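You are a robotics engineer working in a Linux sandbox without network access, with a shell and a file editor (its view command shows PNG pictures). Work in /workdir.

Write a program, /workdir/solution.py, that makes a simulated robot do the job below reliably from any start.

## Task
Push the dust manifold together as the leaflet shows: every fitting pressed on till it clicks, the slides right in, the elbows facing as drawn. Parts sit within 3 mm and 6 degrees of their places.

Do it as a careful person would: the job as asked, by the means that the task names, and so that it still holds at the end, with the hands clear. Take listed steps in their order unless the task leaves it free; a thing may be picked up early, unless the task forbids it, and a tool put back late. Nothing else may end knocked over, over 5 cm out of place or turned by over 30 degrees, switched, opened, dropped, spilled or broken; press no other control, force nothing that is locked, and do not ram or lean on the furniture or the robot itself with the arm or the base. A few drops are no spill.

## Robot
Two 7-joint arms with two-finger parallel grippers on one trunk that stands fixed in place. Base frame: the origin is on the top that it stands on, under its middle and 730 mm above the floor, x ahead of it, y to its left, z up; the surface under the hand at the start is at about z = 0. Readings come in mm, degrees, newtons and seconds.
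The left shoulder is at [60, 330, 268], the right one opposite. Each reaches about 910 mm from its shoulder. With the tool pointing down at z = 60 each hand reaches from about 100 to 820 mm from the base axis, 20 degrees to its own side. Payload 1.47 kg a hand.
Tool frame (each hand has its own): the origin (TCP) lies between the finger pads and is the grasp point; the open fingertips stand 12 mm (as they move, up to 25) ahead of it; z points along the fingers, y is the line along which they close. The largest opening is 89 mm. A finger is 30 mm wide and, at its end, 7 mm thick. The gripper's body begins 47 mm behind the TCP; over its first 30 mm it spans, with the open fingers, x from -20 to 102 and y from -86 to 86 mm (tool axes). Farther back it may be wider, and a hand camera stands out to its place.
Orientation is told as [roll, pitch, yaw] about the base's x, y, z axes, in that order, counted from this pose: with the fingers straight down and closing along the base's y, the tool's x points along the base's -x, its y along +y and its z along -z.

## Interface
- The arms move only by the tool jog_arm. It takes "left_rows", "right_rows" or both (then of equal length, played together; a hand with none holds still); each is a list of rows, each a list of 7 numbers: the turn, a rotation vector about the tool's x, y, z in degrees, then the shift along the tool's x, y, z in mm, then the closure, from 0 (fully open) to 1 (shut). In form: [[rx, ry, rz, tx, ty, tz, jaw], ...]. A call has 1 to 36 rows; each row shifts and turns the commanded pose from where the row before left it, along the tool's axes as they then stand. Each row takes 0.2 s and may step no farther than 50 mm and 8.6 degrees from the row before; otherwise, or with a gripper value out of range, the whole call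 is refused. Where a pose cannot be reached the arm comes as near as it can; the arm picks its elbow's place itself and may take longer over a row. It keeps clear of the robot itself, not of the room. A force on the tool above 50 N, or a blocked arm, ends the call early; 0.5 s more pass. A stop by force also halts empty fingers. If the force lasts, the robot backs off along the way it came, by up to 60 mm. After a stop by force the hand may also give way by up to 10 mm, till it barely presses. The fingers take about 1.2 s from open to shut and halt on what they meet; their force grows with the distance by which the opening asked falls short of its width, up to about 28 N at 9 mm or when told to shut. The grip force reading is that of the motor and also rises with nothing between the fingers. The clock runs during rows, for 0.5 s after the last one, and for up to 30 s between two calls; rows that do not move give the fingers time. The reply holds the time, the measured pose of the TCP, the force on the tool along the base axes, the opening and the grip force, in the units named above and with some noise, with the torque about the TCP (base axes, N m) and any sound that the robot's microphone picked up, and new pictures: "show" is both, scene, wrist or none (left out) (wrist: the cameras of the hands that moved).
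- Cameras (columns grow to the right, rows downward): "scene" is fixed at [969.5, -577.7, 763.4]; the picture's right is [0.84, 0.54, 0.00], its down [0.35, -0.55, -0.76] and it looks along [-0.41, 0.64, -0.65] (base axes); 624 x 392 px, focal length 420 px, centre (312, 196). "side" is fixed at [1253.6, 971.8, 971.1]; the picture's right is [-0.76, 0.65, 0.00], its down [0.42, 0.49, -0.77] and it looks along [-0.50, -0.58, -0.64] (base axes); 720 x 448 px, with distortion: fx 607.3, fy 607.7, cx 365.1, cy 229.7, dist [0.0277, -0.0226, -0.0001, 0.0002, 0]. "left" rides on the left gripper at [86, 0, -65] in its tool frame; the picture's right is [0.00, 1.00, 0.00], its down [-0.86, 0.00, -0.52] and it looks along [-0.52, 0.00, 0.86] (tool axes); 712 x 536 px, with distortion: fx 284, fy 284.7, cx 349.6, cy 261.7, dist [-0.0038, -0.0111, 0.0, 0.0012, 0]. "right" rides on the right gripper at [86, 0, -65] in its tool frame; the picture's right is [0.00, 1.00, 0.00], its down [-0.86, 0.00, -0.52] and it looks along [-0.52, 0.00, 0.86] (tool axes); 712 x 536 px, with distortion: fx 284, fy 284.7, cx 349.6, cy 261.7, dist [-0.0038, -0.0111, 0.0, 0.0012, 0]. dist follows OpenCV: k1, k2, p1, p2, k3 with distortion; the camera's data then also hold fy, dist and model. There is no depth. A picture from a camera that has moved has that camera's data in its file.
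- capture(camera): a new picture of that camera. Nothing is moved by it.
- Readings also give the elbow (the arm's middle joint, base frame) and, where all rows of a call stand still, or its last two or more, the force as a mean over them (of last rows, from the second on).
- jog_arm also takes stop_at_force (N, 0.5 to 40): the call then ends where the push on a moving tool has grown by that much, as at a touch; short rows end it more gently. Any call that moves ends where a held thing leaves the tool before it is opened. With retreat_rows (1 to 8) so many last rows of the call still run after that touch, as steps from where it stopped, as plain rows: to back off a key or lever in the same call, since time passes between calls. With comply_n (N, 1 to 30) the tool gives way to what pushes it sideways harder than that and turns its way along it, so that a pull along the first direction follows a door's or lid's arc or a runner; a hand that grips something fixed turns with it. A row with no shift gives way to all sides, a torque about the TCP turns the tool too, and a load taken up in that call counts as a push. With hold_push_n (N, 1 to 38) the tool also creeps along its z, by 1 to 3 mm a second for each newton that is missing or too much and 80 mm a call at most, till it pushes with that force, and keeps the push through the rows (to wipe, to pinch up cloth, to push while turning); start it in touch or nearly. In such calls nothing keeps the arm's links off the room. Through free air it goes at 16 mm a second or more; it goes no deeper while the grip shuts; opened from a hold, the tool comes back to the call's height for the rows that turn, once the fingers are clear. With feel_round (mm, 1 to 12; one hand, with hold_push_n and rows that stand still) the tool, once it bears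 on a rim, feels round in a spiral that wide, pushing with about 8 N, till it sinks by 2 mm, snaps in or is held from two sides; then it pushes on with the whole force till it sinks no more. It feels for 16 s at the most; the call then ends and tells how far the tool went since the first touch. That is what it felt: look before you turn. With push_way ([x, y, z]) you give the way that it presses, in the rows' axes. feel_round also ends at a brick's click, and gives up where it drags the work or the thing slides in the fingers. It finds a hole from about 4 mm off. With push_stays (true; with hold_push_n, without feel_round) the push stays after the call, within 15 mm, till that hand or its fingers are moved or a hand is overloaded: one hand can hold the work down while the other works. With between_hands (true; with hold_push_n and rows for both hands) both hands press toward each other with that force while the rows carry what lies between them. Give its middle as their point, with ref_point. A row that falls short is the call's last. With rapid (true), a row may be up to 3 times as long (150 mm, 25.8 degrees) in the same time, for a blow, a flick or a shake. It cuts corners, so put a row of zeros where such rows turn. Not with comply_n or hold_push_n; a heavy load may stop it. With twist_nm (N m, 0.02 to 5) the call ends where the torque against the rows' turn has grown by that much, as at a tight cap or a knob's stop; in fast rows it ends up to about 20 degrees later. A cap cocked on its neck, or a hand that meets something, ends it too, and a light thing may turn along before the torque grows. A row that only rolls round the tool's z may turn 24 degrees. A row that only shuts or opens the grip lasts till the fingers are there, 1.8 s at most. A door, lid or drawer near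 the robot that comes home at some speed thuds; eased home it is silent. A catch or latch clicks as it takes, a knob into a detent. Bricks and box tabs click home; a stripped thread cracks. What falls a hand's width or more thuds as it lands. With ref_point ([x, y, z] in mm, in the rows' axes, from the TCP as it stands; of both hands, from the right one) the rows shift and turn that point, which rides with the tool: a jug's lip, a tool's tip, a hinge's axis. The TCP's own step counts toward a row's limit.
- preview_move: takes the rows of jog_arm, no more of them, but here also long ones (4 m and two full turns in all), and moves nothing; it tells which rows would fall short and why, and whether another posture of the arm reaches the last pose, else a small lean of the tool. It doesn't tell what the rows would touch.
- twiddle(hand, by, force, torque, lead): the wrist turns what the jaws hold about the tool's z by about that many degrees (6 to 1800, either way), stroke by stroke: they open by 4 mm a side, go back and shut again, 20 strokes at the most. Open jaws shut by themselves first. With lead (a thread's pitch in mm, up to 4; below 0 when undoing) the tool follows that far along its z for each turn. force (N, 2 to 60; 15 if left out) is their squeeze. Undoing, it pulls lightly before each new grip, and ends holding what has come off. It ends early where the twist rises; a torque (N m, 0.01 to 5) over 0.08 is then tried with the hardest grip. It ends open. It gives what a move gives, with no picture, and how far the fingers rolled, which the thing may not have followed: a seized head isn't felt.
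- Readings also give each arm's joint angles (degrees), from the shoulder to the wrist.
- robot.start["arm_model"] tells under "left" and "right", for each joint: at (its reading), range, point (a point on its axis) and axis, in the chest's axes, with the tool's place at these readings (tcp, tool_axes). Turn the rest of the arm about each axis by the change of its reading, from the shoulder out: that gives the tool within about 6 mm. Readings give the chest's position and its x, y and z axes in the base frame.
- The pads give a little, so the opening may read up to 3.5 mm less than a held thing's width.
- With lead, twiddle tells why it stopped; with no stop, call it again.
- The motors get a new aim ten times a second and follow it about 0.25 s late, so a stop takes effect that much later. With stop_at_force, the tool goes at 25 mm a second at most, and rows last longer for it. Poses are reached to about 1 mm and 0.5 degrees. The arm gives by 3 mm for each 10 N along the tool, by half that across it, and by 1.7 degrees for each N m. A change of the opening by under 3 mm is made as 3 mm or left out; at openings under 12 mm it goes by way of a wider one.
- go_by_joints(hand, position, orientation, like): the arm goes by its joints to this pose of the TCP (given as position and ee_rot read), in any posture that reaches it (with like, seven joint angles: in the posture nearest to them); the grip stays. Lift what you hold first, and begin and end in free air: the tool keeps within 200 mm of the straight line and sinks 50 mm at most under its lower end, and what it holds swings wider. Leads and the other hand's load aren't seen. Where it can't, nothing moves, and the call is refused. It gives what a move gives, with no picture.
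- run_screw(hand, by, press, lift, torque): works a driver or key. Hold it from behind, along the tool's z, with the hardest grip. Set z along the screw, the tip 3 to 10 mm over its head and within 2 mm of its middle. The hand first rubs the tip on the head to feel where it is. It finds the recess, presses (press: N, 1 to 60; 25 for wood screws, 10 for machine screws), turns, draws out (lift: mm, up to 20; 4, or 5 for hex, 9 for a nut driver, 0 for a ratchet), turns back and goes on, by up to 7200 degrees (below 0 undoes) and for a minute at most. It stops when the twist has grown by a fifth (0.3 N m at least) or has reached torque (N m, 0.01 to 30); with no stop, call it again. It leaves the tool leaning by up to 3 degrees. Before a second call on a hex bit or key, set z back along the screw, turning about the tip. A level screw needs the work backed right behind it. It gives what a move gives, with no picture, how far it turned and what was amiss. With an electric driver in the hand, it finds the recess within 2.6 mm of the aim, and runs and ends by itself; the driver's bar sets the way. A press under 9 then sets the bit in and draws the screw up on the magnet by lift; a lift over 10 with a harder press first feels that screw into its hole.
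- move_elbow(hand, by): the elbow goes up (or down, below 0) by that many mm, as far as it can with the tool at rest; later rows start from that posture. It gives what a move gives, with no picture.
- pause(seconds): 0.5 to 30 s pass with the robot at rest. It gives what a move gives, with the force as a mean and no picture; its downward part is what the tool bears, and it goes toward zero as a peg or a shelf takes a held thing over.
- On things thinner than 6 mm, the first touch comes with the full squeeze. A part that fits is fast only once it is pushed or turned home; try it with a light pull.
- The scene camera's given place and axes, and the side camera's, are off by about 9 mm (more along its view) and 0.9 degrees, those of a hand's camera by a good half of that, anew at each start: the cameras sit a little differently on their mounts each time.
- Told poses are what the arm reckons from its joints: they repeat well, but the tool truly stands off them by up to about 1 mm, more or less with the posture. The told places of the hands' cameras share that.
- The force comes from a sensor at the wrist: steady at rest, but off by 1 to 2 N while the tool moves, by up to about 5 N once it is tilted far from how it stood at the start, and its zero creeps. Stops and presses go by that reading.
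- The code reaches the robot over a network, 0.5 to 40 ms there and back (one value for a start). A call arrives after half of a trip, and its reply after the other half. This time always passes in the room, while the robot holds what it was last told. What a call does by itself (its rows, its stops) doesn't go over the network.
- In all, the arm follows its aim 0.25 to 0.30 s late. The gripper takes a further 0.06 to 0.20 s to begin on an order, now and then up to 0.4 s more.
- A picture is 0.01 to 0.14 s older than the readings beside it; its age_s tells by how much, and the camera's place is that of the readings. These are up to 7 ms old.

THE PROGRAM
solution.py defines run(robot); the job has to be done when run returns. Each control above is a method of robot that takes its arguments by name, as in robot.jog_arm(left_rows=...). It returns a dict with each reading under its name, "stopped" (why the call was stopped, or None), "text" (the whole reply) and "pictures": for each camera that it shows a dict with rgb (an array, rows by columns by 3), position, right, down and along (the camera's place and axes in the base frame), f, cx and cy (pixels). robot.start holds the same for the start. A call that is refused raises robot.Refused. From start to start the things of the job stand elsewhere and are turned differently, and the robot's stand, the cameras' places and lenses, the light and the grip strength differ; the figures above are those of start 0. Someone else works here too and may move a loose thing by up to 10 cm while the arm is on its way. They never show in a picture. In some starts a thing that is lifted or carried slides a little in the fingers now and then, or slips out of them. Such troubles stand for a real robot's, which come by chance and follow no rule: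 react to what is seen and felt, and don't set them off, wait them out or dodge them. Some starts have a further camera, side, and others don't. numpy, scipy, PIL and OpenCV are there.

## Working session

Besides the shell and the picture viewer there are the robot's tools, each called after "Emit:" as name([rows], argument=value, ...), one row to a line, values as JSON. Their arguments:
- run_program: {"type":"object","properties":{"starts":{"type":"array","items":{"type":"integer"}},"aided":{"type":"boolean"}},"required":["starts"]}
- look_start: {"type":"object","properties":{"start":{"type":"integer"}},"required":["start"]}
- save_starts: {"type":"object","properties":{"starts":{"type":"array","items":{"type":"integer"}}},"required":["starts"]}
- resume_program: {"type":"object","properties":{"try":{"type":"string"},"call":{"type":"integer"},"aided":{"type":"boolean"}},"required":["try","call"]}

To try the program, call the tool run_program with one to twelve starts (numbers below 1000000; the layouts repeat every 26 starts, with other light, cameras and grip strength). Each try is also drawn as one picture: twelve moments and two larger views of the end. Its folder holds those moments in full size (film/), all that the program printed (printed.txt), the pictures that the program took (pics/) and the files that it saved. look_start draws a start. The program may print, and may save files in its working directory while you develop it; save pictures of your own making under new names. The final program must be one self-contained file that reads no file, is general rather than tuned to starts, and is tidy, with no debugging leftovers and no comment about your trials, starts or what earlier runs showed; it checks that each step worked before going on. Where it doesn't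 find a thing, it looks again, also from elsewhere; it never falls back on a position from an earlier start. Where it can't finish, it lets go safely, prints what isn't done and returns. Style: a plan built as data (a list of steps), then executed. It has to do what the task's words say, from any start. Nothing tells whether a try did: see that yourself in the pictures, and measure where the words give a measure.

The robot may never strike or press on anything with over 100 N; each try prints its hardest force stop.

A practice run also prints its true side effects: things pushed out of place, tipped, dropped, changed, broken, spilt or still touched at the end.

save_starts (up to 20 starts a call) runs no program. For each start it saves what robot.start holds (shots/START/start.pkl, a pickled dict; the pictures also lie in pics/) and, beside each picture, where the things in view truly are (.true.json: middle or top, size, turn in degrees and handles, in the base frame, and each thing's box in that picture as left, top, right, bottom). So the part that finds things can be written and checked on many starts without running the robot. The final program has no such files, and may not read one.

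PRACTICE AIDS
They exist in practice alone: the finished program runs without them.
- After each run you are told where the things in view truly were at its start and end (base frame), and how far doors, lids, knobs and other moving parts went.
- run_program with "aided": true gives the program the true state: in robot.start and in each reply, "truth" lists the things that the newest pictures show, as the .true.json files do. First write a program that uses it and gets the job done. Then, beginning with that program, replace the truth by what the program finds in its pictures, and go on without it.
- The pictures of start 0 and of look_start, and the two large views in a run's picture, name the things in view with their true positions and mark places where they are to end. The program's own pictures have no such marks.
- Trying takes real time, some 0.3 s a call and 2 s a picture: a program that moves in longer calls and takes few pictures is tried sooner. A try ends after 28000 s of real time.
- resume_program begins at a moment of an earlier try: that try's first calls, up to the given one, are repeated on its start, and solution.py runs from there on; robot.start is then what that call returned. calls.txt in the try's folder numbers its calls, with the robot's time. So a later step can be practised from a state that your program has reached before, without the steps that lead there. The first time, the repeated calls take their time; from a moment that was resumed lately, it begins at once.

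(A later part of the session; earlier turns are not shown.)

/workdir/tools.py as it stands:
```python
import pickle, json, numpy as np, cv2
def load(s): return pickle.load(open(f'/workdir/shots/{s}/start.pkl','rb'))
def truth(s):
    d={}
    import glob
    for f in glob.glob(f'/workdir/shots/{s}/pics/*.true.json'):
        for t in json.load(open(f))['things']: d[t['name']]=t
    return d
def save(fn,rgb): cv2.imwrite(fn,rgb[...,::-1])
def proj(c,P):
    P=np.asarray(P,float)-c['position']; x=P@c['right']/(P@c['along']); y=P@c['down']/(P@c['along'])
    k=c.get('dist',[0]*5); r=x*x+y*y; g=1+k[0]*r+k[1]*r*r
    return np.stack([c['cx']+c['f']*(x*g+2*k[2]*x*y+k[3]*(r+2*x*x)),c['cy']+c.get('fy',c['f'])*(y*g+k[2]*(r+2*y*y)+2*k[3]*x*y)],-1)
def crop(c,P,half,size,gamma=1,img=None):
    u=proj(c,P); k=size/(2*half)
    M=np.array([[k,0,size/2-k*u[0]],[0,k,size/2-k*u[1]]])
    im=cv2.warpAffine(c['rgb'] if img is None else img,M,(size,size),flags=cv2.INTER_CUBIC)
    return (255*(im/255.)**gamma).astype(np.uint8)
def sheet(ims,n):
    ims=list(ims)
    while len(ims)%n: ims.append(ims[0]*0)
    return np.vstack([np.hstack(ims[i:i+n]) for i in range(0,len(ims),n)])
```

```bash
cd /workdir && cat src/h_bench.py dev_head.py only2.py dev.py lg.py
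```

```text
def slanted(azimuth, *choices):
    """Directions of view that lean from straight down by so many degrees, toward an azimuth changed by so many."""
    return [level(azimuth + change) * np.tan(np.radians(lean)) - Z for lean, change in choices]


SURE, FAIRLY_SURE, DOUBTFUL = .42, .33, .27
PLAIN, SHADED = .08, .2


class Bench:
    """What stands where, as far as the cameras have shown it."""

    def __init__(self, rig):
        self.rig = rig
        self.chamber, self.leaflet = Thing("chamber", chamber_shape()), Thing("leaflet", leaflet_shape())
        self.boards, self.pegs, self.last_seen = [], [], []
        self.parts = all_parts()

    @property
    def loose(self):
        return [part for part in self.parts.values() if part.pose is not None and not part.fitted]

    def things(self, but=None):
        return [thing for thing in [self.chamber, self.leaflet, *self.pegs, *self.loose] if thing is not but]

    def obstacles(self, but=None):
        return Obstacles(self.things(but) + self.boards + self.last_seen)

    def seat_of(self, part, chamber=None):
        """Where a part is to go. A slide follows its gate; the others stand upright, however their mates lean."""
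        seat = self.parts[part.mate].sits @ part.seat if part.mate else part.seat
        return (chamber or self.chamber).pose @ (seat if part.kind == "slide" else pose(seat[:3, 3], part.seat[:3, :3]))

    def fix(self, part):
        """Makes a part a piece of the manifold."""
        part.sits = inverse(self.chamber.pose) @ part.pose
        if part.is_round:
            part.sits[:3, :3] = swing(Z, part.sits[:3, 2])
        self.chamber.shape = self.chamber.shape.joined(part.shape, part.sits)

    def balanced(self, views):
        views = [view for view in views if view]
        for view in views:
            view.balance([self.chamber, *self.boards])
        return views

    def nearest_arms(self, point):
        return sorted(self.rig.arms, key=lambda arm: np.linalg.norm(arm.linkage.shoulder - point))

    def calibrate(self, camera, views, offsets):
        """Finds the chamber anew in one camera's views and by it how that camera sits; tells how sure that is."""
        views, trials = [view for view in views if view.camera is camera], [(.36, np.eye(4), self.chamber.pose)]
        for offset in offsets:
            camera.mount = pose(offset)
            fit = fits_of_large(self.chamber, yawed([np.eye(3)], 6), self.chamber.middle, 100, views, [])[0][1]
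            refine([fit], views, (8, 6, 5, 4, 3, 3, 2, 2, 1.2, .8), calibrate=True)
            trials.append((support(fit, views, slack=1), camera.mount, fit.pose))
            if trials[-1][0] > .5:
                break
        sureness, camera.mount, self.chamber.pose = max(trials, key=lambda trial: trial[0])
        return sureness

    def find_leaflet_and_boards(self, views):
        near, known = self.chamber.middle, [] if self.leaflet.pose is None else [self.leaflet.pose]
        upright_or_fallen = yawed([np.eye(3), turn(-110.5 * X)], 5)
        self.leaflet.pose = fits_of_large(self.leaflet, upright_or_fallen, near, 420, views, [self.chamber], known)[0][1].pose
        known, self.boards = [board.pose for board in self.boards], []
        for sureness, fit in fits_of_large(Thing("board", board_shape()), yawed([np.eye(3)], 6, 180), near, 560, views,
                                           [self.chamber, self.leaflet], known):
            if sureness > .25 and all(np.linalg.norm(fit.middle - board.middle) > 240 for board in self.boards):
                self.boards = (self.boards + [fit])[:2]

    def find_large_things(self, views, scene):
        self.chamber.pose = from_scene = fits_of_large(self.chamber, yawed([np.eye(3)], 6), 450 * X, 560, [scene], [])[0][1].pose
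        for camera in dict.fromkeys(view.camera for view in views):
            self.calibrate(camera, views, [np.zeros(3)])
        scene.camera.mount = inverse(scene.told) @ self.chamber.pose @ inverse(from_scene) @ scene.told
        self.find_leaflet_and_boards(self.balanced(views + [scene]))

    def first_look(self):
        """Finds the large things while the arms stay where they are, since nothing is known yet of what is near them."""
        for arm in self.rig.arms:
            if arm.tool[2, 3] < 345:
                arm.move(shifted(arm.aim, (350 - arm.tool[2, 3]) * Z), step=30)
        views = [view for arm in self.rig.arms for view in arm.look_round()]
        self.find_large_things(views, self.rig.look(Camera("scene")))
        self.rig.obstacles = Obstacles([self.leaflet], floor=95)
        return views

    def tour(self, turned=0):
        """Pictures of the chamber from both hands, and of each board and what lies round it from four sides."""
        views = []
        for arm in self.rig.arms:
            arm.other.park()
            for board in self.boards:
                if self.nearest_arms(board.middle)[0] is arm:
                    leans = (28, 0), (28, 25), (28, -25), (15, 0), (3, 0), (40, 180)
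                    views += [arm.look_at(board.middle, slanted(azimuth_of(board.pose[:3, 0]) + turned + side, *leans), 330)
                              for side in (0, 90, 180, 270)]
            ahead = azimuth_of(self.chamber.middle - arm.linkage.shoulder) + turned / 2
            for side in (-110, 0, 110):
                leans = (25, 0), (25, 40), (25, -40), (45, 0), (50, -side / 2), (55, -side)
                views.append(arm.look_at(self.chamber.middle, slanted(ahead + side, *leans), 210))
        return self.balanced(views)

    def take_stock(self, views):
        """Works out from the views how the hands' cameras sit and where everything is."""
        for camera in dict.fromkeys(view.camera for view in views):
            if self.calibrate(camera, views, np.vstack([np.zeros(3), 11 * spread(10)])) < .4:
                raise Halt(f"the {camera.name} camera cannot make out the chamber")
        refine([self.chamber], views, (2, 1.2, .8), calibrate=True)
        self.find_leaflet_and_boards(self.balanced(views))
        self.find_parts(self.parts.values(), self.balanced(views), self.chamber.middle, 800)
        refine([self.chamber, *self.boards, *self.loose], views, (1, .7, .6), self.things(), calibrate=True)
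        pegs = [board.pose @ pose(rotation=turn(yaw * Z)) for board in self.boards for yaw in (0, 180)]
        self.pegs = [fit for _, fit in best_fits(Thing("pegs", pegs_shape()), pegs, views, self.things(), (1.5, 1))[:1]]

    def floor_at(self, points):
        """The height of the surface under points, leaving out the boards."""
        return DECK * np.all(abs(carry(inverse(self.chamber.pose), points)[..., :2]) < (150, 90), axis=-1)

    def free_spots(self, part):
        """Level places on the bench or a board where a part can be stood, and how much room there is round each."""
        feet = np.vstack([np.zeros(3)] + [arm.linkage.shoulder * (X + Y) for arm in self.rig.arms])
        standing = np.vstack([feet] + [carry(thing.pose, thing.shape.hull) for thing in (self.chamber, *self.boards)])
        borders = ConvexHull(standing[:, :2]).equations
        spots = grid(np.arange(0, 900, 15), np.arange(-800, 800, 15))
        spots = spots[(spots[:, :2] @ borders[:, :2].T + borders[:, 2]).max(1) < -65]
        taken = np.vstack([carry(thing.pose, thing.shape.cloud[::5]) for thing in self.things(but=part)])
        room = np.minimum(cKDTree(taken[:, :2]).query(spots[:, :2])[0], cdist(spots, feet).min(1) - 110)
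        reach = np.linalg.norm(part.shape.hull[:, :2], axis=1).max()
        for board in self.boards:
            beyond = (abs(carry(inverse(board.pose), spots)[:, :2]) - board.shape.high[:2]).max(1)
            spots[beyond < 0, 2], room[abs(beyond) < reach + 4] = board.shape.high[2], 0
        return spots[room > reach + 18], room[room > reach + 18] - reach

    def best_fit(self, part, poses, views, others):
        """The best supported fit of a part, from these poses, that doesn't reach into what it lies on."""
        fits = [(sureness, fit) for sureness, fit in best_fits(part, poses, views, others, CLOSING_IN)
                if carry(fit.pose, part.shape.hull)[:, 2].min() > self.floor_at(fit.middle) - 4]
        return fits[0] if fits else (0.0, replace(part, pose=poses[0]))

    def fit_at(self, part, seed, views, others):
        """The best fit of a part whose own colour shows at the seed."""
        poses = resting(part.shape, stances(part), (seed * (X + Y) + self.floor_at(seed) * Z)[None])
        poses = shifted(poses, (seed - carry(poses, part.shape.painted(part.colour).mean(0))) * (X + Y))
        steps = np.arange(-20, 21, 5)
        poses, scores = scan(part.shape, poses, grid(steps, steps, (0, 9)), views[:4], 3.5)
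        poses = poses[distinct(part.shape, poses, scores, 40, 4)]
        poses, scores = scan(part.shape, poses, grid(*[(-3, -1.5, 0, 1.5, 3)] * 3), views, 2.5)
        sureness, fit = self.best_fit(part, poses[distinct(part.shape, poses, scores, 6, 6)], views, others)
        return self.best_fit(part, look_alikes(fit), views, others) if sureness > .2 else (sureness, fit)

    def find_parts(self, parts, views, centre, reach, others=None):
        """Looks for parts in the views, within reach of a point. Each gets its leads, and the best of them as its pose."""
        missing, steps = list(parts), np.arange(-reach, reach + 1, 5)
        others = others or [thing for thing in self.things() if thing not in missing]
        points = grid(steps, steps, (10, 18, 26, 34, 44, 56)) + centre * (X + Y)
        points[:, 2] += self.floor_at(points)
        points = points[votes(points, views)[[list(PAINTS).index(part.colour) for part in missing]].max(0) > .1]
        points = points[Obstacles(others).tree.query(points, distance_upper_bound=9)[0] > 9]
        evidence, fits = dict(zip(PAINTS, votes(points, views, [self.chamber, self.leaflet]))), []

        def accept(least):
            for sureness, fit, part in sorted(fits, key=lambda entry: -entry[0]):
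                if sureness > least and part in missing and not any(overlaps(fit, other) for other in others):
                    part.pose = fit.pose
                    missing.remove(part), others.append(part)
                    apart = part.shape.tree.query(carry(inverse(part.pose), points), distance_upper_bound=12)[0]
                    evidence[part.colour][apart < 12] = 0

        for colour in dict.fromkeys(part.colour for part in parts):
            for _ in range(30):
                rivals = [part for part in missing if part.colour == colour]
                if not rivals or evidence[colour].max(initial=0) < .25:
                    break
                seed = points[evidence[colour].argmax()]
                evidence[colour][np.linalg.norm((points - seed)[:, :2], axis=1) < 24] = 0
                best_views = views_of(seed, views, [self.chamber, self.leaflet], 6)
                fits += [(*self.fit_at(part, seed, best_views, others), part) for part in rivals if best_views]
                accept(.42)
        accept(.27)
        for sureness, fit, part in sorted(fits, key=lambda entry: -entry[0]):
            known = [lead.middle for lead in part.leads] + ([] if part in missing else [part.middle])
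            if sureness > .2 and all(np.linalg.norm(fit.middle - place) > 60 for place in known):
                part.leads.append(fit)
        return [part for part in parts if part not in missing]

    def fit_near(self, part, views, others):
        """The best fit of a part that may have shifted and tipped a little from its pose."""
        tips = Rotation.from_rotvec(np.vstack([np.zeros(3)] + [angle * spread(angle ** 2 // 4) for angle in (8, 16, 24, 32)]), True)
        poses = pose(part.middle, tips.as_matrix()) @ pose(-part.middle) @ part.pose
        poses, scores = scan(part.shape, poses, grid(*[np.arange(-12, 13, 3)] * 3), views, 2.2)
        poses = [part.pose, *poses[distinct(part.shape, poses, scores, 5, 3)]]
        return best_fits(replace(part, stiffness=FREE), poses, views, others, CLOSING_IN)[0]

    def follow_chamber(self, views, others):
        """Corrects the chamber's pose, also where it has been moved."""
        sureness, fit = best_fits(self.chamber, [self.chamber.pose], views, others, (5, 4, 3, 2, 1.4, 1))[0]
        if sureness < FAIRLY_SURE:
            far = fits_of_large(self.chamber, yawed([np.eye(3)], 6), self.chamber.middle, 160, views, others)[0][1]
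            sureness, fit = best_fits(far, [far.pose, fit.pose], views, others, (3, 2, 1.4, 1))[0]
        if sureness < DOUBTFUL:
            raise Halt("the chamber cannot be made out")
        self.chamber.pose = fit.pose

    def manifold_in(self, views, part):
        """The manifold as the first view has it; the other views are shifted to agree, so that the arms' errors cancel out."""
        others, seen = [self.leaflet, part], []
        self.follow_chamber(views, others)
        for view in views:
            seen.append(replace(self.chamber, stiffness=STEADY))
            refine(seen[-1:], [view], (1.4, 1, .7, .5), others, count=900)
            view.told = seen[0].pose @ inverse(seen[-1].pose) @ view.told
        return seen[0]

    def look_closely(self, point, azimuths, lean=35):
        """Pictures of a point from near by, toward each azimuth, by whichever arm gets there."""
        leans = [(lean, 0), (lean, 25), (lean, -25), (lean - 12, 0), (lean, 55), (lean, -55), (12, 0)]
        self.rig.obstacles, views = self.obstacles(), []
        for arm in self.nearest_arms(point):
            arm.other.park()
            for azimuth in azimuths[len(views):]:
                views += self.balanced([arm.look_at(point, slanted(azimuth, *leans), 195)
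                                        or arm.look_at(point, slanted(azimuth, *leans, (50, 110), (50, -110)), 300)])
            if views:
                break
        return views

    def confirm(self, part):
        """Takes a close look where a part is thought to be; tells whether it is there, and corrects its pose."""
        ahead = azimuth_of(part.middle - self.nearest_arms(part.middle)[0].linkage.shoulder)
        views = self.look_closely(part.middle, [ahead - 55, ahead + 55])
        sureness, fit = self.best_fit(part, look_alikes(part), views, self.things(part)) if views else (0.0, part)
        if sureness < SURE and views:
            views += self.look_closely(part.middle, [ahead + 180])
            guesses, found = [fit.pose, self.fit_near(part, views, self.things(part))[1].pose], replace(part, leads=[])
            if self.find_parts([found], views, part.middle, 150, self.things(part)):
                guesses += look_alikes(found)
            sureness, fit = self.best_fit(part, guesses, views, self.things(part))
        rivals = [other for other in self.loose if other is not part and overlaps(fit, other)]
        if sureness < FAIRLY_SURE or any(support(rival, views, self.things(part), .7) > sureness for rival in rivals):
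            return False
        if overlaps(fit, self.leaflet) or overlaps(fit, self.chamber) and np.linalg.norm((self.seat_of(part) - fit.pose)[:3, 3]) > 20:
            return False
        part.pose = fit.pose
        self.follow_neighbours(part, views)
        return part.kind != "gate" or self.find_slot(part, views)

    def follow_neighbours(self, part, views):
        """Corrects the poses of the loose parts round one, which may have been nudged or moved."""
        astray = []
        for other in self.loose:
            if other is not part and np.linalg.norm(other.middle - part.middle) < 140:
                seen = views_of(other.middle, views, [self.chamber, self.leaflet], 3)
                if len(seen) > 1:
                    sureness, fit = self.best_fit(other, [other.pose], seen, self.things(other))
                    if sureness > FAIRLY_SURE:
                        other.pose = fit.pose
                    else:
                        astray.append(other)
        if astray:
            self.find_parts(astray, views, part.middle, 220)

    def find_slot(self, gate, views):
        """Turns a gate's pose so that its slot is on the right side; tells whether the slot could be made out."""
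        sides = [gate.pose @ pose(rotation=turn(90 * quarter * Z)) for quarter in range(4)]
        unvisited = [side for side in sides if abs(side[2, 1]) < .7]
        while True:
            shades = np.array([slot_shade(replace(gate, pose=side), views, self.things(gate)) for side in sides])
            plain = shades < PLAIN
            if np.nanmax(shades, initial=0) > SHADED or plain.sum() == 3:
                gate.pose = sides[np.nanargmax(shades) if np.nanmax(shades) > SHADED else plain.argmin()]
                return True
            unvisited = [side for side in unvisited if not any(side is other for other in compress(sides, plain))]
            if not unvisited:
                return False
            views = views + self.look_closely(gate.middle, [azimuth_of(unvisited.pop()[:3, 1])], 50)

    def locate(self, part):
        """Makes sure of a part's pose; where it isn't as thought, follows other leads and then searches the bench anew."""
        if part.pose is not None:
            self.last_seen.append(replace(part))
        for search in range(3):
            if search:
                self.rig.obstacles, part.leads = Obstacles(self.things() + self.last_seen, floor=60), []
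                self.find_parts([part], self.tour(turned=45 * search), self.chamber.middle, 800)
            for _ in range(4):
                if part.pose is not None and self.confirm(part):
                    self.last_seen = [ghost for ghost in self.last_seen if ghost.name != part.name]
                    return
                part.pose = part.leads.pop(0).pose if part.leads else None
        raise Halt(f"the {part.name} is nowhere to be seen")


# ================= development tracing (not part of the final program)
import builtins, pickle, time, traceback
_f = open("log.txt", "w"); _p = open("states.pkl", "wb"); _G = dict(depth=0, pics=0, calls=0, truth={}, bench=None, fits=[], stack=[], fitter=None)
def print(*a): builtins.print(*a, file=_f, flush=True)
def note(*a): print('  ' * _G['depth'], *a)
np.set_printoptions(precision=1, suppress=True, linewidth=200)
_call = Rig.call
def _logged(self, control, **k):
    try:
        r = _call(self, control, **k)
    except Halt as e:
        note('REFUSED', control, e); raise
    _G['calls'] += 1
    R = self.reading; side = k.get('hand') or ('left' if 'left_rows' in k else 'right')
    extra = [l for l in R['text'].split('\n') if not l.startswith(('left_', 'right_', 'chest', 't:', 'left joints', 'right joints'))]
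    note('. #%d %.0fs' % (_G['calls'], R['t']), control[:3], side[0], R[side + '_position'], 'F', R[side + '_wrist_force'], 'w', R[side + '_opening'], ' '.join('%s=%s' % (a[:4], b) for a, b in k.items() if a in ('stop_at_force', 'hold_push_n', 'feel_round', 'comply_n')),
          ('dq %.0f' % abs(np.array(k['like']) - R[side + '_joint angles']).max()) if 'like' in k else '', ('STOP ' + str(r)) if r else '', *extra)
    return r
Rig.call = _logged
def _state():
    b = _G['bench']; f = _G['fitter']
    return dict(poses={t.name: t.pose for t in [b.chamber, b.leaflet, *b.pegs, *b.parts.values()]}, boards=[x.pose for x in b.boards], fitted={p.name: p.sits for p in b.parts.values() if p.fitted},
                cams={a.side: (a.camera.mount, a.camera.cast) for a in b.rig.arms}, arms={a.side: (a.aim, a.jaw, a.parked) for a in b.rig.arms}, reading={k: v for k, v in b.rig.reading.items() if k not in ('pictures', 'truth')},
                stack=list(_G['stack']), calls=_G['calls'], part=f and f.part.name, grasp=f and f.grasp, holder=f and f.holder and f.holder.side)
def _look(rig, cam):
    r = rig.robot.capture(camera=cam.name); _G['calls'] += 1; _G['pics'] += 1
    for t in r.get('truth', []): _G['truth'][t['name']] = t
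    pic = r['pictures'][cam.name]
    pickle.dump(dict(_state(), kind='pic', n=_G['pics'], side=cam.name, pic={k: v for k, v in pic.items() if k != 'rgb'}, truth=r.get('truth')), _p); _p.flush()
    note('. #%d PIC %d %s' % (_G['calls'], _G['pics'], cam.name))
    return View(pic, cam, np.vstack([mast_balls()] + [arm.outline() for arm in rig.arms]))
Rig.look = _look
def _tname(p):
    return {'cap': 'green blanking cap', 'adaptor': 'vacuum hose adaptor', 'gate': p.colour + ' blast gate', 'slide': p.colour + ' gate slide', 'riser': p.name + ' pipe', 'elbow': p.name.replace('elbow', 'pipe elbow')}[p.kind]
def _vs(p):
    t = _G['truth'].get(_tname(p))
    if not t or p.pose is None: return ''
    return 'err %s tilt %.1f/%s yaw %.1f/%s' % (p.middle - t['centre'], angle_between(p.pose[:3, 2], Z), t['tilt'], azimuth_of(p.pose[:3, 0]), t['yaw'])
_best_fits = best_fits
def best_fits(*a):
    r = _best_fits(*a); _G['fits'].append(r[0][0] if r else 0); return r
_shade = slot_shade
def slot_shade(*a):
    r = _shade(*a); _G['fits'].append(r); return r
def _trace(cls, name, after=None):
    fn = getattr(cls, name)
    def w(self, *a, **k):
        if cls is Fitter: _G['fitter'] = self
        if cls is Job: _G['bench'] = self.bench
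        label = name + ''.join(' ' + str(getattr(x, 'part', '') or getattr(x, 'name', '')) for x in a[:1])
        if name == 'fit' and cls is Job: pickle.dump(dict(_state(), kind='step', step=a[0].part), _p); _p.flush()
        note('>', label); _G['depth'] += 1; _G['stack'].append(name); n = len(_G['fits']); t = time.process_time()
        old = getattr(self, 'grasp', None)
        try:
            r = fn(self, *a, **k)
            note('<', name, ' '.join('%.2f' % x for x in _G['fits'][n:][-8:]) if after else '', after(self, a, r, old) if after else '', 'cpu %.0f' % (time.process_time() - t) if time.process_time() - t > 3 else '') if after or time.process_time() - t > 3 else None
            return r
        except Halt as e:
            if not getattr(e, 'told', 0): note('!! HALT', name, e, ' '.join('%.2f' % x for x in _G['fits'][n:][-8:])); e.told = 1
            raise
        finally: _G['depth'] -= 1; _G['stack'].pop()
    setattr(cls, name, w)
def _delta(a, b):
    c = inverse(a) @ b; return '%s %s' % (c[:3, 3], rotvec_of(c[:3, :3]))
_trace(Job, 'survey', lambda s, a, r, o: ''.join('\n      %s %s' % (p.name, 'MISSING' if p.pose is None else _vs(p)) for p in s.bench.parts.values()))
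_trace(Job, 'fit'); _trace(Job, 'stand_clear')
_trace(Bench, 'confirm', lambda s, a, r, o: '%s %s' % (r, _vs(a[0]))); _trace(Bench, 'find_slot', lambda s, a, r, o: r); _trace(Bench, 'tour')
_trace(Planner, 'next_move', lambda s, a, m, o: ('%.1f ' % m.cost + ('' if m.seats else 'REST ') + ' '.join('%s%.0f/%.0f' % (h.arm.side[0], s.grips.widths[h.grip], angle_between(h.tool[:3, 2], -Z)) for h in m.holds)) if m else 'NONE')
for _n in 'pick_up hand_over set_down seat press_on slide_in press_home let_go'.split(): _trace(Fitter, _n)
_trace(Fitter, 'sighting', lambda s, a, r, o: _delta(a[1], r))
_trace(Fitter, 'check_grasp', lambda s, a, r, o: _delta(o, s.grasp) + ' ' + _vs(s.held))
_trace(Bench, 'manifold_in', lambda s, a, r, o: 'seat %s tilt %.1f' % ((s.seat_of(a[1], r) - s.seat_of(a[1]))[:3, 3], angle_between(r.pose[:3, 2], Z)))
_trace(Fitter, 'inspect', lambda s, a, r, o: '%.1f mm %.1f deg ' % r + _vs(s.part))
_trace(Fitter, 'call_helper', lambda s, a, r, o: r and 'angle %.0f' % angle_between(carry(r.tool, HAND_CAMERA[:3, 3]) - s.held.middle, carry(s.holder.tool, HAND_CAMERA[:3, 3]) - s.held.middle))
_run = run
RESUME = None
def run(robot):
    t = time.time()
    try:
        pickle.dump(dict(kind='start', start={k: v for k, v in robot.start.items() if k != 'pictures'}), _p)
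        for x in robot.start.get('truth', []): _G['truth'][x['name']] = x
        _run(robot)
    except BaseException:
        print(traceback.format_exc()); builtins.print('CRASH', traceback.format_exc()[-300:])
    print('real %.0f cpu %.0f calls %d pics %d' % (time.time() - t, time.process_time(), _G['calls'], _G['pics']))
_make_plan = make_plan
def make_plan(): return [s for s in _make_plan() if s.picture in (1, 2, 7) or s.part in ('blue gate', 'blue slide', 'small riser', 'small elbow')]
from tools import *
import time, glob, os
for _f in sorted(glob.glob('/workdir/src/*.py')): exec(compile(open(_f).read(),_f,'exec'))
np.set_printoptions(precision=2,suppress=True,linewidth=200)
def Cam(n='x'): return Camera(n)
def links_of(S): return {h:Linkage(S['arm_model'][h],pose(S['chest position'],np.transpose(S['chest axes']))) for h in('left','right')}
def robot_balls(K,r):
    out=[mast_balls()]
    for h,k in K.items():
        T,B=k.balls(np.array(r[h+'_joint angles'])); T=pose(r[h+'_position'],Rotation.from_euler('xyz',r[h+'_ee_rot'],True).as_matrix()@TOOL_DOWN)
        out+=[k.column,B,carry_balls(T,gripper_balls(np.clip(r[h+'_opening'],0,89)))]
    return np.vstack(out)
def overlay(things,v,at=None,half=None,size=500,gamma=.8,others=(),r=1):
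    if at is None: c0=v.size/2; k=size/v.size[0]; sz=(size,int(size*.753))
    else: c0=v.project(at); k=size/(2*half*v.scale_at(at)); sz=(size,size)
    o=np.array(sz)/2
    im=cv2.warpAffine(v.picture['rgb'],np.array([[k,0,o[0]-k*c0[0]],[0,k,o[1]-k*c0[1]]]),sz,flags=cv2.INTER_CUBIC)
    im=(255*(im/255.)**gamma).astype(np.uint8)
    for t in things:
        if t.pose is None: continue
        P=carry(t.pose,t.shape.edges(carry(inverse(t.pose),v.eye),3000)[0]); P=P[v.sees(P,[x for x in others if x is not t])]
        for u in (v.project(P)-c0)*k+o: cv2.circle(im,tuple(np.round(u).astype(int).tolist()),r,(0,255,0),-1)
    return im
def loadrun(d):
    S,LOG,T=pickle.load(open(f'/workdir/runs/{d}/log.pkl','rb')); K=links_of(S); C={n:Cam(n) for n in('left','right','scene','side')}
    V=[]
    for e in LOG:
        v=View(e['pic'],C[e['side']],robot_balls(K,e['reading'])); v.tag=e['tag']; v.reading=e['reading']; V.append(v)
    return S,V,T,C
class FakeRig: pass
def bench_of(d):
    S,V,T,C=loadrun(d); b=Bench(FakeRig()); R=[v for v in V if v.tag=='round']
    b.find_large_things(R[:-1],R[-1])
    return b,S,[v for v in V if v.camera.name!='scene'],T,C
def tname(p):
    return {'cap':'green blanking cap','adaptor':'vacuum hose adaptor','gate':p.colour+' blast gate','slide':p.colour+' gate slide','riser':p.name+' pipe','elbow':p.name.replace('elbow','pipe elbow')}[p.kind]
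class Run:
    def __init__(s,d):
        s.dir=glob.glob(f'/workdir/runs/*{d}')[0]; s.pics={}; s.steps={}; f=open(s.dir+'/states.pkl','rb')
        while True:
            try: e=pickle.load(f)
            except Exception: break
            if e['kind']=='start': s.start=e['start']
            elif e['kind']=='pic': s.pics[e['n']]=e
            else: s.steps.setdefault(e['step'],e)
        s.K=links_of(s.start); s.files=sorted((x for x in glob.glob(s.dir+'/pics/*.png') if not x.split('/')[-1].startswith('000')),key=lambda x:int(x.split('/')[-1].split('_')[0])); s.C={n:Camera(n) for n in('left','right','scene')}
    def view(s,n):
        e=s.pics[n]; c=s.C[e['side']]
        if e['side'] in e['cams']: c.mount,c.cast=e['cams'][e['side']]
        rgb=cv2.imread(s.files[n-1])[...,::-1].copy()
        return View(dict(e['pic'],rgb=rgb),c,robot_balls(s.K,e['reading']))
    def bench(s,n):
        e=s.pics[n] if n in s.pics else s.steps[n]
        class R: start=e['reading']|{'arm_model':s.start['arm_model']}
        b=Bench(Rig(R)); P=e['poses']; b.chamber.pose=P['chamber']; b.leaflet.pose=P['leaflet']; b.pegs=[Thing('pegs',pegs_shape(),P['pegs'])] if 'pegs' in P else []
        b.boards=[Thing('board',board_shape(),x) for x in e['boards']]
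        for p in b.parts.values():
            p.pose=P[p.name]
            if p.name in e['fitted']:
                p.sits=e['fitted'][p.name] if isinstance(e['fitted'],dict) else inverse(b.chamber.pose)@b.seat_of(p); b.chamber.shape=b.chamber.shape.joined(p.shape,p.sits)
        b.held=None
        if e['holder']: b.held=replace(b.parts[e['part']],pose=[a for a in b.rig.arms if a.side==e['holder']][0].tool@e['grasp'])
        b.part=b.held or (b.parts[e['part']] if e['part'] else None)
        return b
import sys,re
d,a,b=sys.argv[1],int(sys.argv[2]),int(sys.argv[3]); full=len(sys.argv)>4
import glob
L=open(glob.glob(f'/workdir/runs/*{d}/log.txt')[0]).read().split('\n')
for i,l in enumerate(L[a-1:b],a):
    s=l.strip()
    if s.startswith('>') and re.match(r'> (check_grasp|manifold_in|sighting|inspect|call_helper|next_move|find_slot)',s): continue
    if s.startswith('.') and not full and not re.search('STOP|heard',s): continue
    s=re.sub(r'stopped in row (\d+) \((left|right) hand\): ',r'r\1 ',s)
    s=re.sub(r'the force on the tool changed by as much as was asked; the commanded pose is now the measured (pose|one)','force',s)
    s=re.sub(r'the force on the tool changed by as much as was asked; the commanded pose now lies on the row.s line, as far along as the tool got','force',s)
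    s=s.replace('; the commanded pose is now the measured one','')
    m=re.search(r'STOP (.{6,}?) ',s)
    if m and s.count(m.group(1))>1: s=s[:s.rindex(m.group(1))]
    s=s.replace(', ',' ').replace('  ',' ')
    print(i,s[:int(sys.argv[5]) if len(sys.argv)>5 else 200])
```

```bash
cd /workdir && python lg.py 015_start104 270 330 f | cut -c1-170
```

```text
270 . #175 311s jog r [491.9 233.3 96.7] F [1.6 1.4 -0.7] w 40.8
271 . #176 312s jog r [491.3 232.2 95.7] F [-0.1 -1.2 -1.0] w 52.5
272 . #177 313s jog r [491.3 232.2 95.7] F [-0.3 -1.0 -1.0] w 52.5 stop=8
273 . #178 316s jog r [491.0 214.5 157.8] F [-0.3 -1.1 -1.0] w 52.5 stop=8
274 . #179 PIC 51 right
275 . #180 PIC 52 left
278 < manifold_in 0.42 seat [ 0.9 -0.1 0.8] tilt 0.1
279 < inspect 0.42 0.47 0.47 0.1 mm 0.1 deg err [ 0.5 -0.6 -0.6] tilt 0.1/0 yaw 87.3/88.0
280 < fit  cpu 4
281 > fit blue slide
282 > confirm blue slide
283 . #181 319s go_ l [332.3 487.3 390.8] F [0.3 -0.9 -0.2] w 53.1 dq 2
284 . #182 321s go_ r [613.3 -132.7 140.7] F [0.5 1.7 1.5] w 52.5 dq 0
285 . #183 PIC 53 right
286 . #184 327s go_ r [602.1 -187.7 149.2] F [-0.6 -0.8 -0.9] w 52.5 dq 3
287 . #185 PIC 54 right
288 < confirm 0.64 0.65 0.65 True err [ 0.8 -1.  0.8] tilt 0.2/0 yaw 80.7/81.0
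290 < next_move 4.4 r14/30 r14/30
291 > pick_up
292 . #186 328s jog r [602.0 -187.6 149.2] F [-0.4 -0.8 -0.9] w 25.3
293 . #187 330s go_ r [563.5 -221.3 92.8] F [0.3 0.3 0.6] w 25.3 dq 2
294 . #188 332s go_ r [586.6 -176.2 102.0] F [0.3 1.4 0.6] w 25.3 dq 3
296 . #189 PIC 55 right
297 < sighting 0.40 0.43 [ 0.4 -0.1 -0. ] [-0.1 0.  0. ]
298 . #190 334s jog r [597.3 -177.2 84.6] F [0.4 1.6 0.6] w 25.3 stop=6
299 . #191 336s jog r [606.5 -179.0 67.1] F [0.5 1.5 0.7] w 25.3 stop=6
300 . #192 338s jog r [613.9 -179.6 55.0] F [0.2 1.5 0.4] w 25.3 stop=6
301 . #193 339s jog r [619.5 -182.2 45.6] F [0.3 1.7 0.7] w 25.3 stop=6
302 . #194 341s jog r [619.5 -182.0 45.4] F [0.5 1.5 1.4] w 14.1
303 . #195 344s jog r [619.3 -181.9 115.4] F [0.2 1.6 0.2] w 14.1
305 . #196 PIC 56 right
306 < check_grasp 0.30 0.30 [0. 0.2 0.1] [-0.1 0.  0. ] err [1.5 0.6 0.9] tilt 0.3/1 yaw 80.7/80.0
307 > seat
308 . #197 346s go_ r [676.2 -28.5 144.6] F [0.4 1.2 0.4] w 14.1 dq 2
309 . #198 348s go_ r [568.2 232.2 162.7] F [0.3 1.4 0.0] w 14.1 dq 0
310 . #199 352s jog r [567.2 233.2 118.3] F [0.3 1.5 0.2] w 14.1 stop=5
312 . #200 356s go_ l [471.8 432.7 168.6] F [0.7 -0.9 0.3] w 53.1 dq 1
313 < call_helper angle 97
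314 > slide_in
316 . #201 PIC 57 right
317 . #202 PIC 58 left
319 < manifold_in 0.29 0.41 0.32 seat [ 0.1 -0.1 0.1] tilt 0.0
320 < check_grasp 0.29 0.41 0.32 0.38 0.43 [ 0. -0.1 -0.1] [-0.1 0.1 0. ] err [1.1 0.6 0.6] tilt 0.4/1 yaw 87.3/87.0
321 . #203 358s jog r [569.0 230.3 117.9] F [0.1 1.4 0.1] w 14.1 stop=5
322 . #204 359s jog r [565.3 230.3 117.2] F [0.1 0.8 -0.4] w 14.1 stop=3
323 . #205 360s jog r [562.6 231.1 118.4] F [0.3 1.4 0.0] w 14.1 stop=3
324 . #206 362s jog r [560.6 231.3 118.8] F [0.9 1.9 0.2] w 14.1 stop=3 STOP r5 force 
325 . #207 363s jog r [560.6 231.2 118.7] F [1.1 2.1 0.5] w 14.1
326 . #208 364s jog r [568.8 230.5 118.0] F [0.1 1.2 0.2] w 14.1 stop=8
328 . #209 PIC 59 right
329 . #210 PIC 60 left
```

```bash
cd /workdir && python lg.py 015_start104 331 500 f | grep -v "PIC\|manifold_in" | cut -c1-130 | awk 'NR<=130'
```

```text
332 < check_grasp 0.31 0.42 0.31 0.38 0.44 [-0.1 0.  0.2] [-0.  0.1 -0. ] err [ 1.5 0.4 -0.2] tilt 0.2/1 yaw 86.9/87.0
333 . #211 365s jog r [568.5 229.9 118.3] F [0.2 1.6 0.0] w 14.1 stop=5
334 . #212 367s jog r [566.5 229.8 116.7] F [0.1 1.5 0.2] w 14.1 stop=3
335 . #213 368s jog r [563.3 229.6 118.1] F [0.4 1.3 -0.1] w 14.1 stop=3
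336 . #214 369s jog r [561.2 230.8 118.6] F [1.2 1.6 0.1] w 14.1 stop=3 STOP r5 force 
337 . #215 370s jog r [561.2 230.6 118.6] F [1.1 1.6 0.1] w 14.1
338 . #216 371s jog r [568.7 230.3 118.9] F [0.3 1.5 -0.1] w 14.1 stop=8
344 < check_grasp 0.31 0.42 0.31 0.38 0.45 [-2.3 0.2 -1. ] [ 0.2 1.4 -1.2] err [ 1.3 -1.8 -0.4] tilt 1.2/0 yaw 85.7/87.0
345 . #219 373s jog r [569.7 231.9 119.3] F [0.3 1.3 -0.1] w 14.1 stop=5
346 . #220 374s jog r [565.6 232.2 120.0] F [0.3 1.4 -0.2] w 14.1 stop=3
347 . #221 376s jog r [563.2 232.5 120.0] F [0.2 1.1 -0.1] w 14.1 stop=3
348 . #222 377s jog r [558.2 232.9 119.5] F [1.8 1.8 -0.5] w 14.1 stop=3
349 . #223 378s jog r [556.9 233.7 119.1] F [0.4 1.6 -0.2] w 14.1 stop=3 STOP r3 force 
350 . #224 379s jog r [557.3 233.5 119.1] F [1.1 2.1 -1.6] w 14.1
351 . #225 380s jog r [569.3 232.0 119.5] F [-0.2 1.4 -0.1] w 14.1 stop=8
357 < check_grasp 0.33 0.43 0.33 0.41 0.42 [0.1 0.1 0. ] [0.1 0. 0. ] err [ 1. -2.  0.1] tilt 0.3/1 yaw 86.8/88.0
358 . #228 382s jog r [569.1 232.6 118.2] F [0.1 1.4 0.0] w 14.1 stop=5
359 . #229 383s jog r [566.0 232.3 117.8] F [0.2 1.4 0.0] w 14.1 stop=3
360 . #230 384s jog r [563.0 232.3 117.8] F [0.3 1.1 0.1] w 14.1 stop=3
361 . #231 387s jog r [556.9 234.2 118.5] F [1.2 1.9 0.0] w 14.1 stop=3 STOP r6 force 
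362 . #232 387s jog r [557.0 234.0 118.4] F [0.7 3.1 1.4] w 14.1
363 . #233 389s jog r [568.5 232.8 118.1] F [0.2 1.2 0.7] w 14.1 stop=8
369 < check_grasp 0.29 0.41 0.29 0.45 0.45 [-0.  0.  0.1] [ 0. -0. 0.] err [ 1.1 -1.3 -0.1] tilt 0.2/1 yaw 87.3/88.0
370 . #236 390s jog r [569.6 233.0 118.6] F [0.2 1.4 -0.1] w 14.1 stop=5
371 . #237 392s jog r [565.1 233.8 117.9] F [0.0 1.5 0.0] w 14.1 stop=3
372 . #238 393s jog r [563.5 234.0 119.6] F [0.0 1.1 -0.3] w 14.1 stop=3
373 . #239 395s jog r [557.0 233.9 118.3] F [0.9 1.2 2.1] w 14.1 stop=3
374 . #240 397s jog r [557.0 233.8 118.4] F [1.5 2.3 1.3] w 14.1 stop=3 STOP r3 force 
375 . #241 397s jog r [557.0 233.9 118.3] F [1.2 1.7 2.6] w 14.1
376 . #242 399s jog r [568.9 233.4 117.9] F [0.0 1.8 0.0] w 14.1 stop=8
382 < check_grasp 0.31 0.41 0.32 0.46 0.47 [0. 0. 0.1] [ 0. -0. 0.] err [ 0.6 -1.5 -0.3] tilt 0.2/1 yaw 86.8/88.0
383 . #245 400s jog r [568.6 230.3 118.7] F [0.2 1.3 -0.2] w 14.1 stop=5
384 . #246 402s jog r [565.6 231.7 118.2] F [0.2 1.3 0.2] w 14.1 stop=3
385 . #247 403s jog r [562.6 231.4 118.3] F [0.2 1.4 0.1] w 14.1 stop=3
386 . #248 405s jog r [558.4 232.3 118.3] F [1.0 2.6 0.3] w 14.1 stop=3 STOP r5 force 
387 . #249 405s jog r [558.4 232.2 118.3] F [0.8 2.6 0.0] w 14.1
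388 . #250 407s jog r [568.9 230.9 118.4] F [-0.1 1.4 0.6] w 14.1 stop=8
394 < check_grasp 0.32 0.44 0.33 0.45 0.45 [ 0. -0. -0.] [-0.1 0.  0. ] err [ 1.5 -1.9 0.2] tilt 0.1/1 yaw 86.9/88.0
395 . #253 408s jog r [568.5 233.0 121.4] F [0.2 1.3 0.3] w 14.1 stop=5
396 . #254 410s jog r [566.7 232.1 120.6] F [0.3 1.4 0.3] w 14.1 stop=3
397 . #255 412s jog r [562.7 233.2 120.5] F [0.1 1.2 0.4] w 14.1 stop=3
398 . #256 413s jog r [560.6 232.6 121.2] F [1.1 1.3 0.3] w 14.1 stop=3 STOP r5 force 
399 . #257 414s jog r [560.6 232.6 121.2] F [1.0 1.3 0.0] w 14.1
400 . #258 415s jog r [569.1 232.1 120.0] F [0.3 1.3 0.2] w 14.1 stop=8
406 < check_grasp 0.32 0.41 0.33 0.44 0.44 [-0.1 -0.  0.1] [-0. -0. -0.] err [ 1.7 -1.8 -0.1] tilt 0.1/1 yaw 86.8/88.0
407 . #261 417s jog r [569.0 231.9 116.8] F [0.0 1.4 0.2] w 14.1 stop=5
408 . #262 418s jog r [565.6 232.2 116.9] F [0.4 1.6 0.2] w 14.1 stop=3
409 . #263 419s jog r [562.6 232.5 116.5] F [0.3 1.5 0.2] w 14.1 stop=3
410 . #264 421s jog r [558.0 232.9 117.9] F [1.0 2.1 0.7] w 14.1 stop=3 STOP r5 force 
411 . #265 422s jog r [558.1 232.7 117.8] F [0.8 3.7 1.8] w 14.1
412 . #266 423s jog r [568.7 231.6 116.9] F [0.1 1.4 0.2] w 14.1 stop=8
413 !! HALT slide_in the blue slide does not go into its slot 0.33 0.45 0.45 0.32 0.41 0.33 0.44 0.44
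414 . #267 426s jog r [569.3 231.2 162.4] F [0.1 1.2 0.0] w 14.1 stop=8
415 > let_go
416 . #268 428s go_ l [332.0 487.7 390.4] F [0.4 -1.0 -0.3] w 53.1 dq 0
417 > set_down
418 REFUSED go_by_joints go_by_joints was refused: it found no way there; nothing moved
419 . #269 429s go_ r [666.8 170.3 223.1] F [-0.1 1.7 -0.7] w 14.1 dq 1
420 REFUSED go_by_joints go_by_joints was refused: it found no way there; nothing moved
421 . #270 431s go_ r [662.1 136.5 219.8] F [-0.3 1.5 -1.2] w 14.1 dq 1
422 . #271 432s go_ r [624.9 88.7 192.5] F [-0.8 0.5 -2.0] w 14.1 dq 3
423 . #272 434s go_ r [254.1 -252.0 146.2] F [-0.9 -2.3 -1.6] w 14.1 dq 1
424 . #273 435s go_ r [254.3 -251.5 105.7] F [-1.1 -2.2 -1.3] w 14.1 dq 1
427 < check_grasp 0.20 0.45 [-0.3 1.7 1.5] [1.1 1.5 1.2] err [0.1 0.8 2. ] tilt 1.7/1 yaw -118.8/-119.0
428 . #275 440s jog r [253.3 -250.4 43.4] F [-0.7 -2.3 -1.7] w 14.1 stop=5
429 . #276 442s jog r [253.6 -250.0 38.0] F [-1.0 -2.4 -1.0] w 14.1 stop=3 STOP r7 force 
430 . #277 444s jog r [253.6 -250.0 37.9] F [-1.0 -2.3 -1.3] w 24.8
431 . #278 447s jog r [284.3 -264.4 92.8] F [-0.8 -2.2 -1.3] w 24.8 stop=8
432 > confirm blue slide
433 . #279 450s go_ r [535.4 34.8 270.8] F [0.1 1.8 -0.3] w 24.8 dq 4
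434 . #280 452s go_ r [335.8 -183.0 94.3] F [0.1 0.6 1.5] w 24.8 dq 1
436 . #282 454s go_ r [358.5 -230.0 114.9] F [0.3 1.2 1.7] w 24.8 dq 2
437 . #283 456s go_ r [591.8 -346.4 80.0] F [0.4 2.3 1.2] w 24.8 dq 1
438 . #284 458s go_ r [347.8 -394.9 101.8] F [-0.8 -1.6 -1.8] w 24.8 dq 1
439 . #285 459s go_ r [300.6 -362.1 85.6] F [-1.0 -2.2 -2.5] w 24.8 dq 0
441 < confirm 0.57 True err [ 1. -0.5 1.1] tilt 0.0/0 yaw -120.4/-120.0
443 < next_move 3.0 l14/0 l14/0
444 > pick_up
445 . #287 461s go_ r [488.2 -574.1 128.6] F [1.4 1.6 0.6] w 24.8 dq 3
446 . #288 462s go_ r [425.3 -788.2 286.4] F [0.7 2.9 2.6] w 24.8 dq 10
447 . #289 465s go_ r [217.3 -602.3 390.5] F [-0.1 -0.3 0.0] w 24.8 dq 0
448 . #290 466s jog l [332.3 487.7 390.3] F [0.5 -1.1 -0.1] w 25.3
449 . #291 469s go_ l [519.3 166.6 278.9] F [-0.1 -0.8 0.6] w 25.3 dq 5
450 . #292 472s go_ l [245.3 -246.5 100.9] F [0.6 -1.1 0.1] w 25.3 dq 0
453 < sighting 0.60 [ 0.3 -0.2 -0.1] [-0.1 -0.  0.1]
454 . #294 474s jog l [246.3 -246.6 81.8] F [0.5 -1.0 0.0] w 25.3 stop=6
455 . #295 476s jog l [245.4 -247.0 60.8] F [0.3 -1.1 -0.1] w 25.3 stop=6
456 . #296 477s jog l [246.2 -246.1 46.0] F [0.4 -1.0 -0.2] w 25.3 stop=6
457 . #297 479s jog l [244.4 -246.8 37.0] F [0.4 -1.0 0.0] w 25.3 stop=6
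458 . #298 480s jog l [244.3 -246.7 36.7] F [0.4 -1.0 0.1] w 14.1
459 . #299 483s jog l [245.4 -246.7 107.8] F [0.5 -1.1 0.1] w 14.1
462 < check_grasp 0.45 0.47 [-0. -0.2 -0.2] [ 0. 0. -0.] err [0.6 1.4 0.8] tilt 0.1/0 yaw -120.2/-121.0
463 > seat
464 . #301 485s go_ l [484.0 -47.4 173.1] F [0.3 -1.0 -0.1] w 14.1 dq 0
465 . #302 488s go_ l [579.9 231.7 163.6] F [0.3 -1.1 -0.3] w 14.1 dq 1
466 . #303 491s jog l [580.4 231.5 118.7] F [0.5 -0.9 0.0] w 14.1 stop=5
468 . #304 493s go_ r [644.3 -491.0 326.2] F [0.5 2.2 1.3] w 24.8 dq 3
469 . #305 495s go_ r [701.5 -168.1 220.4] F [0.1 2.1 -0.2] w 24.8 dq 1
470 . #306 496s go_ r [500.8 108.1 139.0] F [-1.0 -0.5 -2.6] w 24.8 dq 2
471 < call_helper angle 107
472 > slide_in
478 < check_grasp 0.49 0.42 0.46 [-0. -0.2 0. ] [-0.  0.2 -0. ] err [-0.3 -0.5 0.7] tilt 0.3/0 yaw 86.8/86.0
479 . #309 498s jog l [580.2 232.8 118.6] F [0.2 -1.0 -0.1] w 14.1 stop=5
480 . #310 499s jog l [577.3 232.8 119.3] F [0.3 -1.0 -0.1] w 14.1 stop=3
481 . #311 500s jog l [575.2 233.3 119.2] F [-0.1 -0.8 0.0] w 14.1 stop=3
482 . #312 502s jog l [568.0 234.5 119.4] F [0.3 -1.2 0.1] w 14.1 stop=3
483 . #313 504s jog l [561.0 233.8 118.5] F [1.0 -1.2 2.1] w 14.1 stop=3
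484 . #314 506s jog l [553.1 234.3 118.8] F [0.6 -2.1 0.4] w 14.1 stop=3
485 . #315 508s jog l [544.8 234.8 118.9] F [0.8 -2.2 0.1] w 14.1 stop=3
486 . #316 510s jog l [538.3 235.1 118.8] F [0.6 -2.1 0.2] w 14.1 stop=3
487 . #317 512s jog l [533.9 235.6 119.1] F [1.4 -3.4 0.0] w 14.1 stop=3
488 . #318 513s jog l [533.7 235.7 119.3] F [2.8 -1.9 0.0] w 14.1
489 . #319 514s jog l [533.7 235.7 119.2] F [0.4 -1.3 0.1] w 24.8
490 . #320 517s jog l [532.8 235.1 184.1] F [0.3 -1.1 0.3] w 24.8 stop=8
496 < inspect 0.50 0.52 0.52 0.4 mm 0.3 deg err [ 0.2 -1.  0.2] tilt 0.0/1 yaw 87.0/87.0
497 < fit  cpu 11
498 > fit small riser
499 > confirm small riser
500 . #323 521s go_ r [645.2 -480.1 284.6] F [0.8 2.3 1.1] w 24.8 dq 5
```

```bash
cd /workdir && cat show.py | head -30; python show.py 015_start104 45 57 58 57:n 58:n && echo ok
```

```text
from dev import *
import sys
# show.py run half pic[:x] ...   overlay of the current part (x: none)
R=Run(sys.argv[1]); half=float(sys.argv[2]); ims=[]
for a in sys.argv[3:]:
    n=int(a.split(':')[0]); m=a.split(':')[1] if ':' in a else ''
    v=R.view(n); b=R.bench(n); p=b.part
    if 'n' in m:
        e=R.pics[n+1]
        if b.held: p.pose=[a for a in b.rig.arms if a.side==R.pics[n]['holder']][0].tool@e['grasp']
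        else: p.pose=e['poses'][p.name]
        b.chamber.pose=e['poses']['chamber']
    th=[] if 'x' in m else [p]+([b.chamber] if 'c' in m else [])
    im=overlay(th,v,p.middle if half else None,half,size=520 if half else 712,gamma=.7,others=[b.chamber,p],r=0 if not half else 1)
    cv2.putText(im,str(n),(5,20),0,.6,(255,0,0),2); ims.append(im)
k=3 if half else 2
while len(ims)%k and len(ims)>k: ims.append(0*ims[0])
cv2.imwrite('/workdir/v/show.png',np.vstack([np.hstack(ims[i:i+k]) for i in range(0,len(ims),k)])[...,::-1])
ok
```

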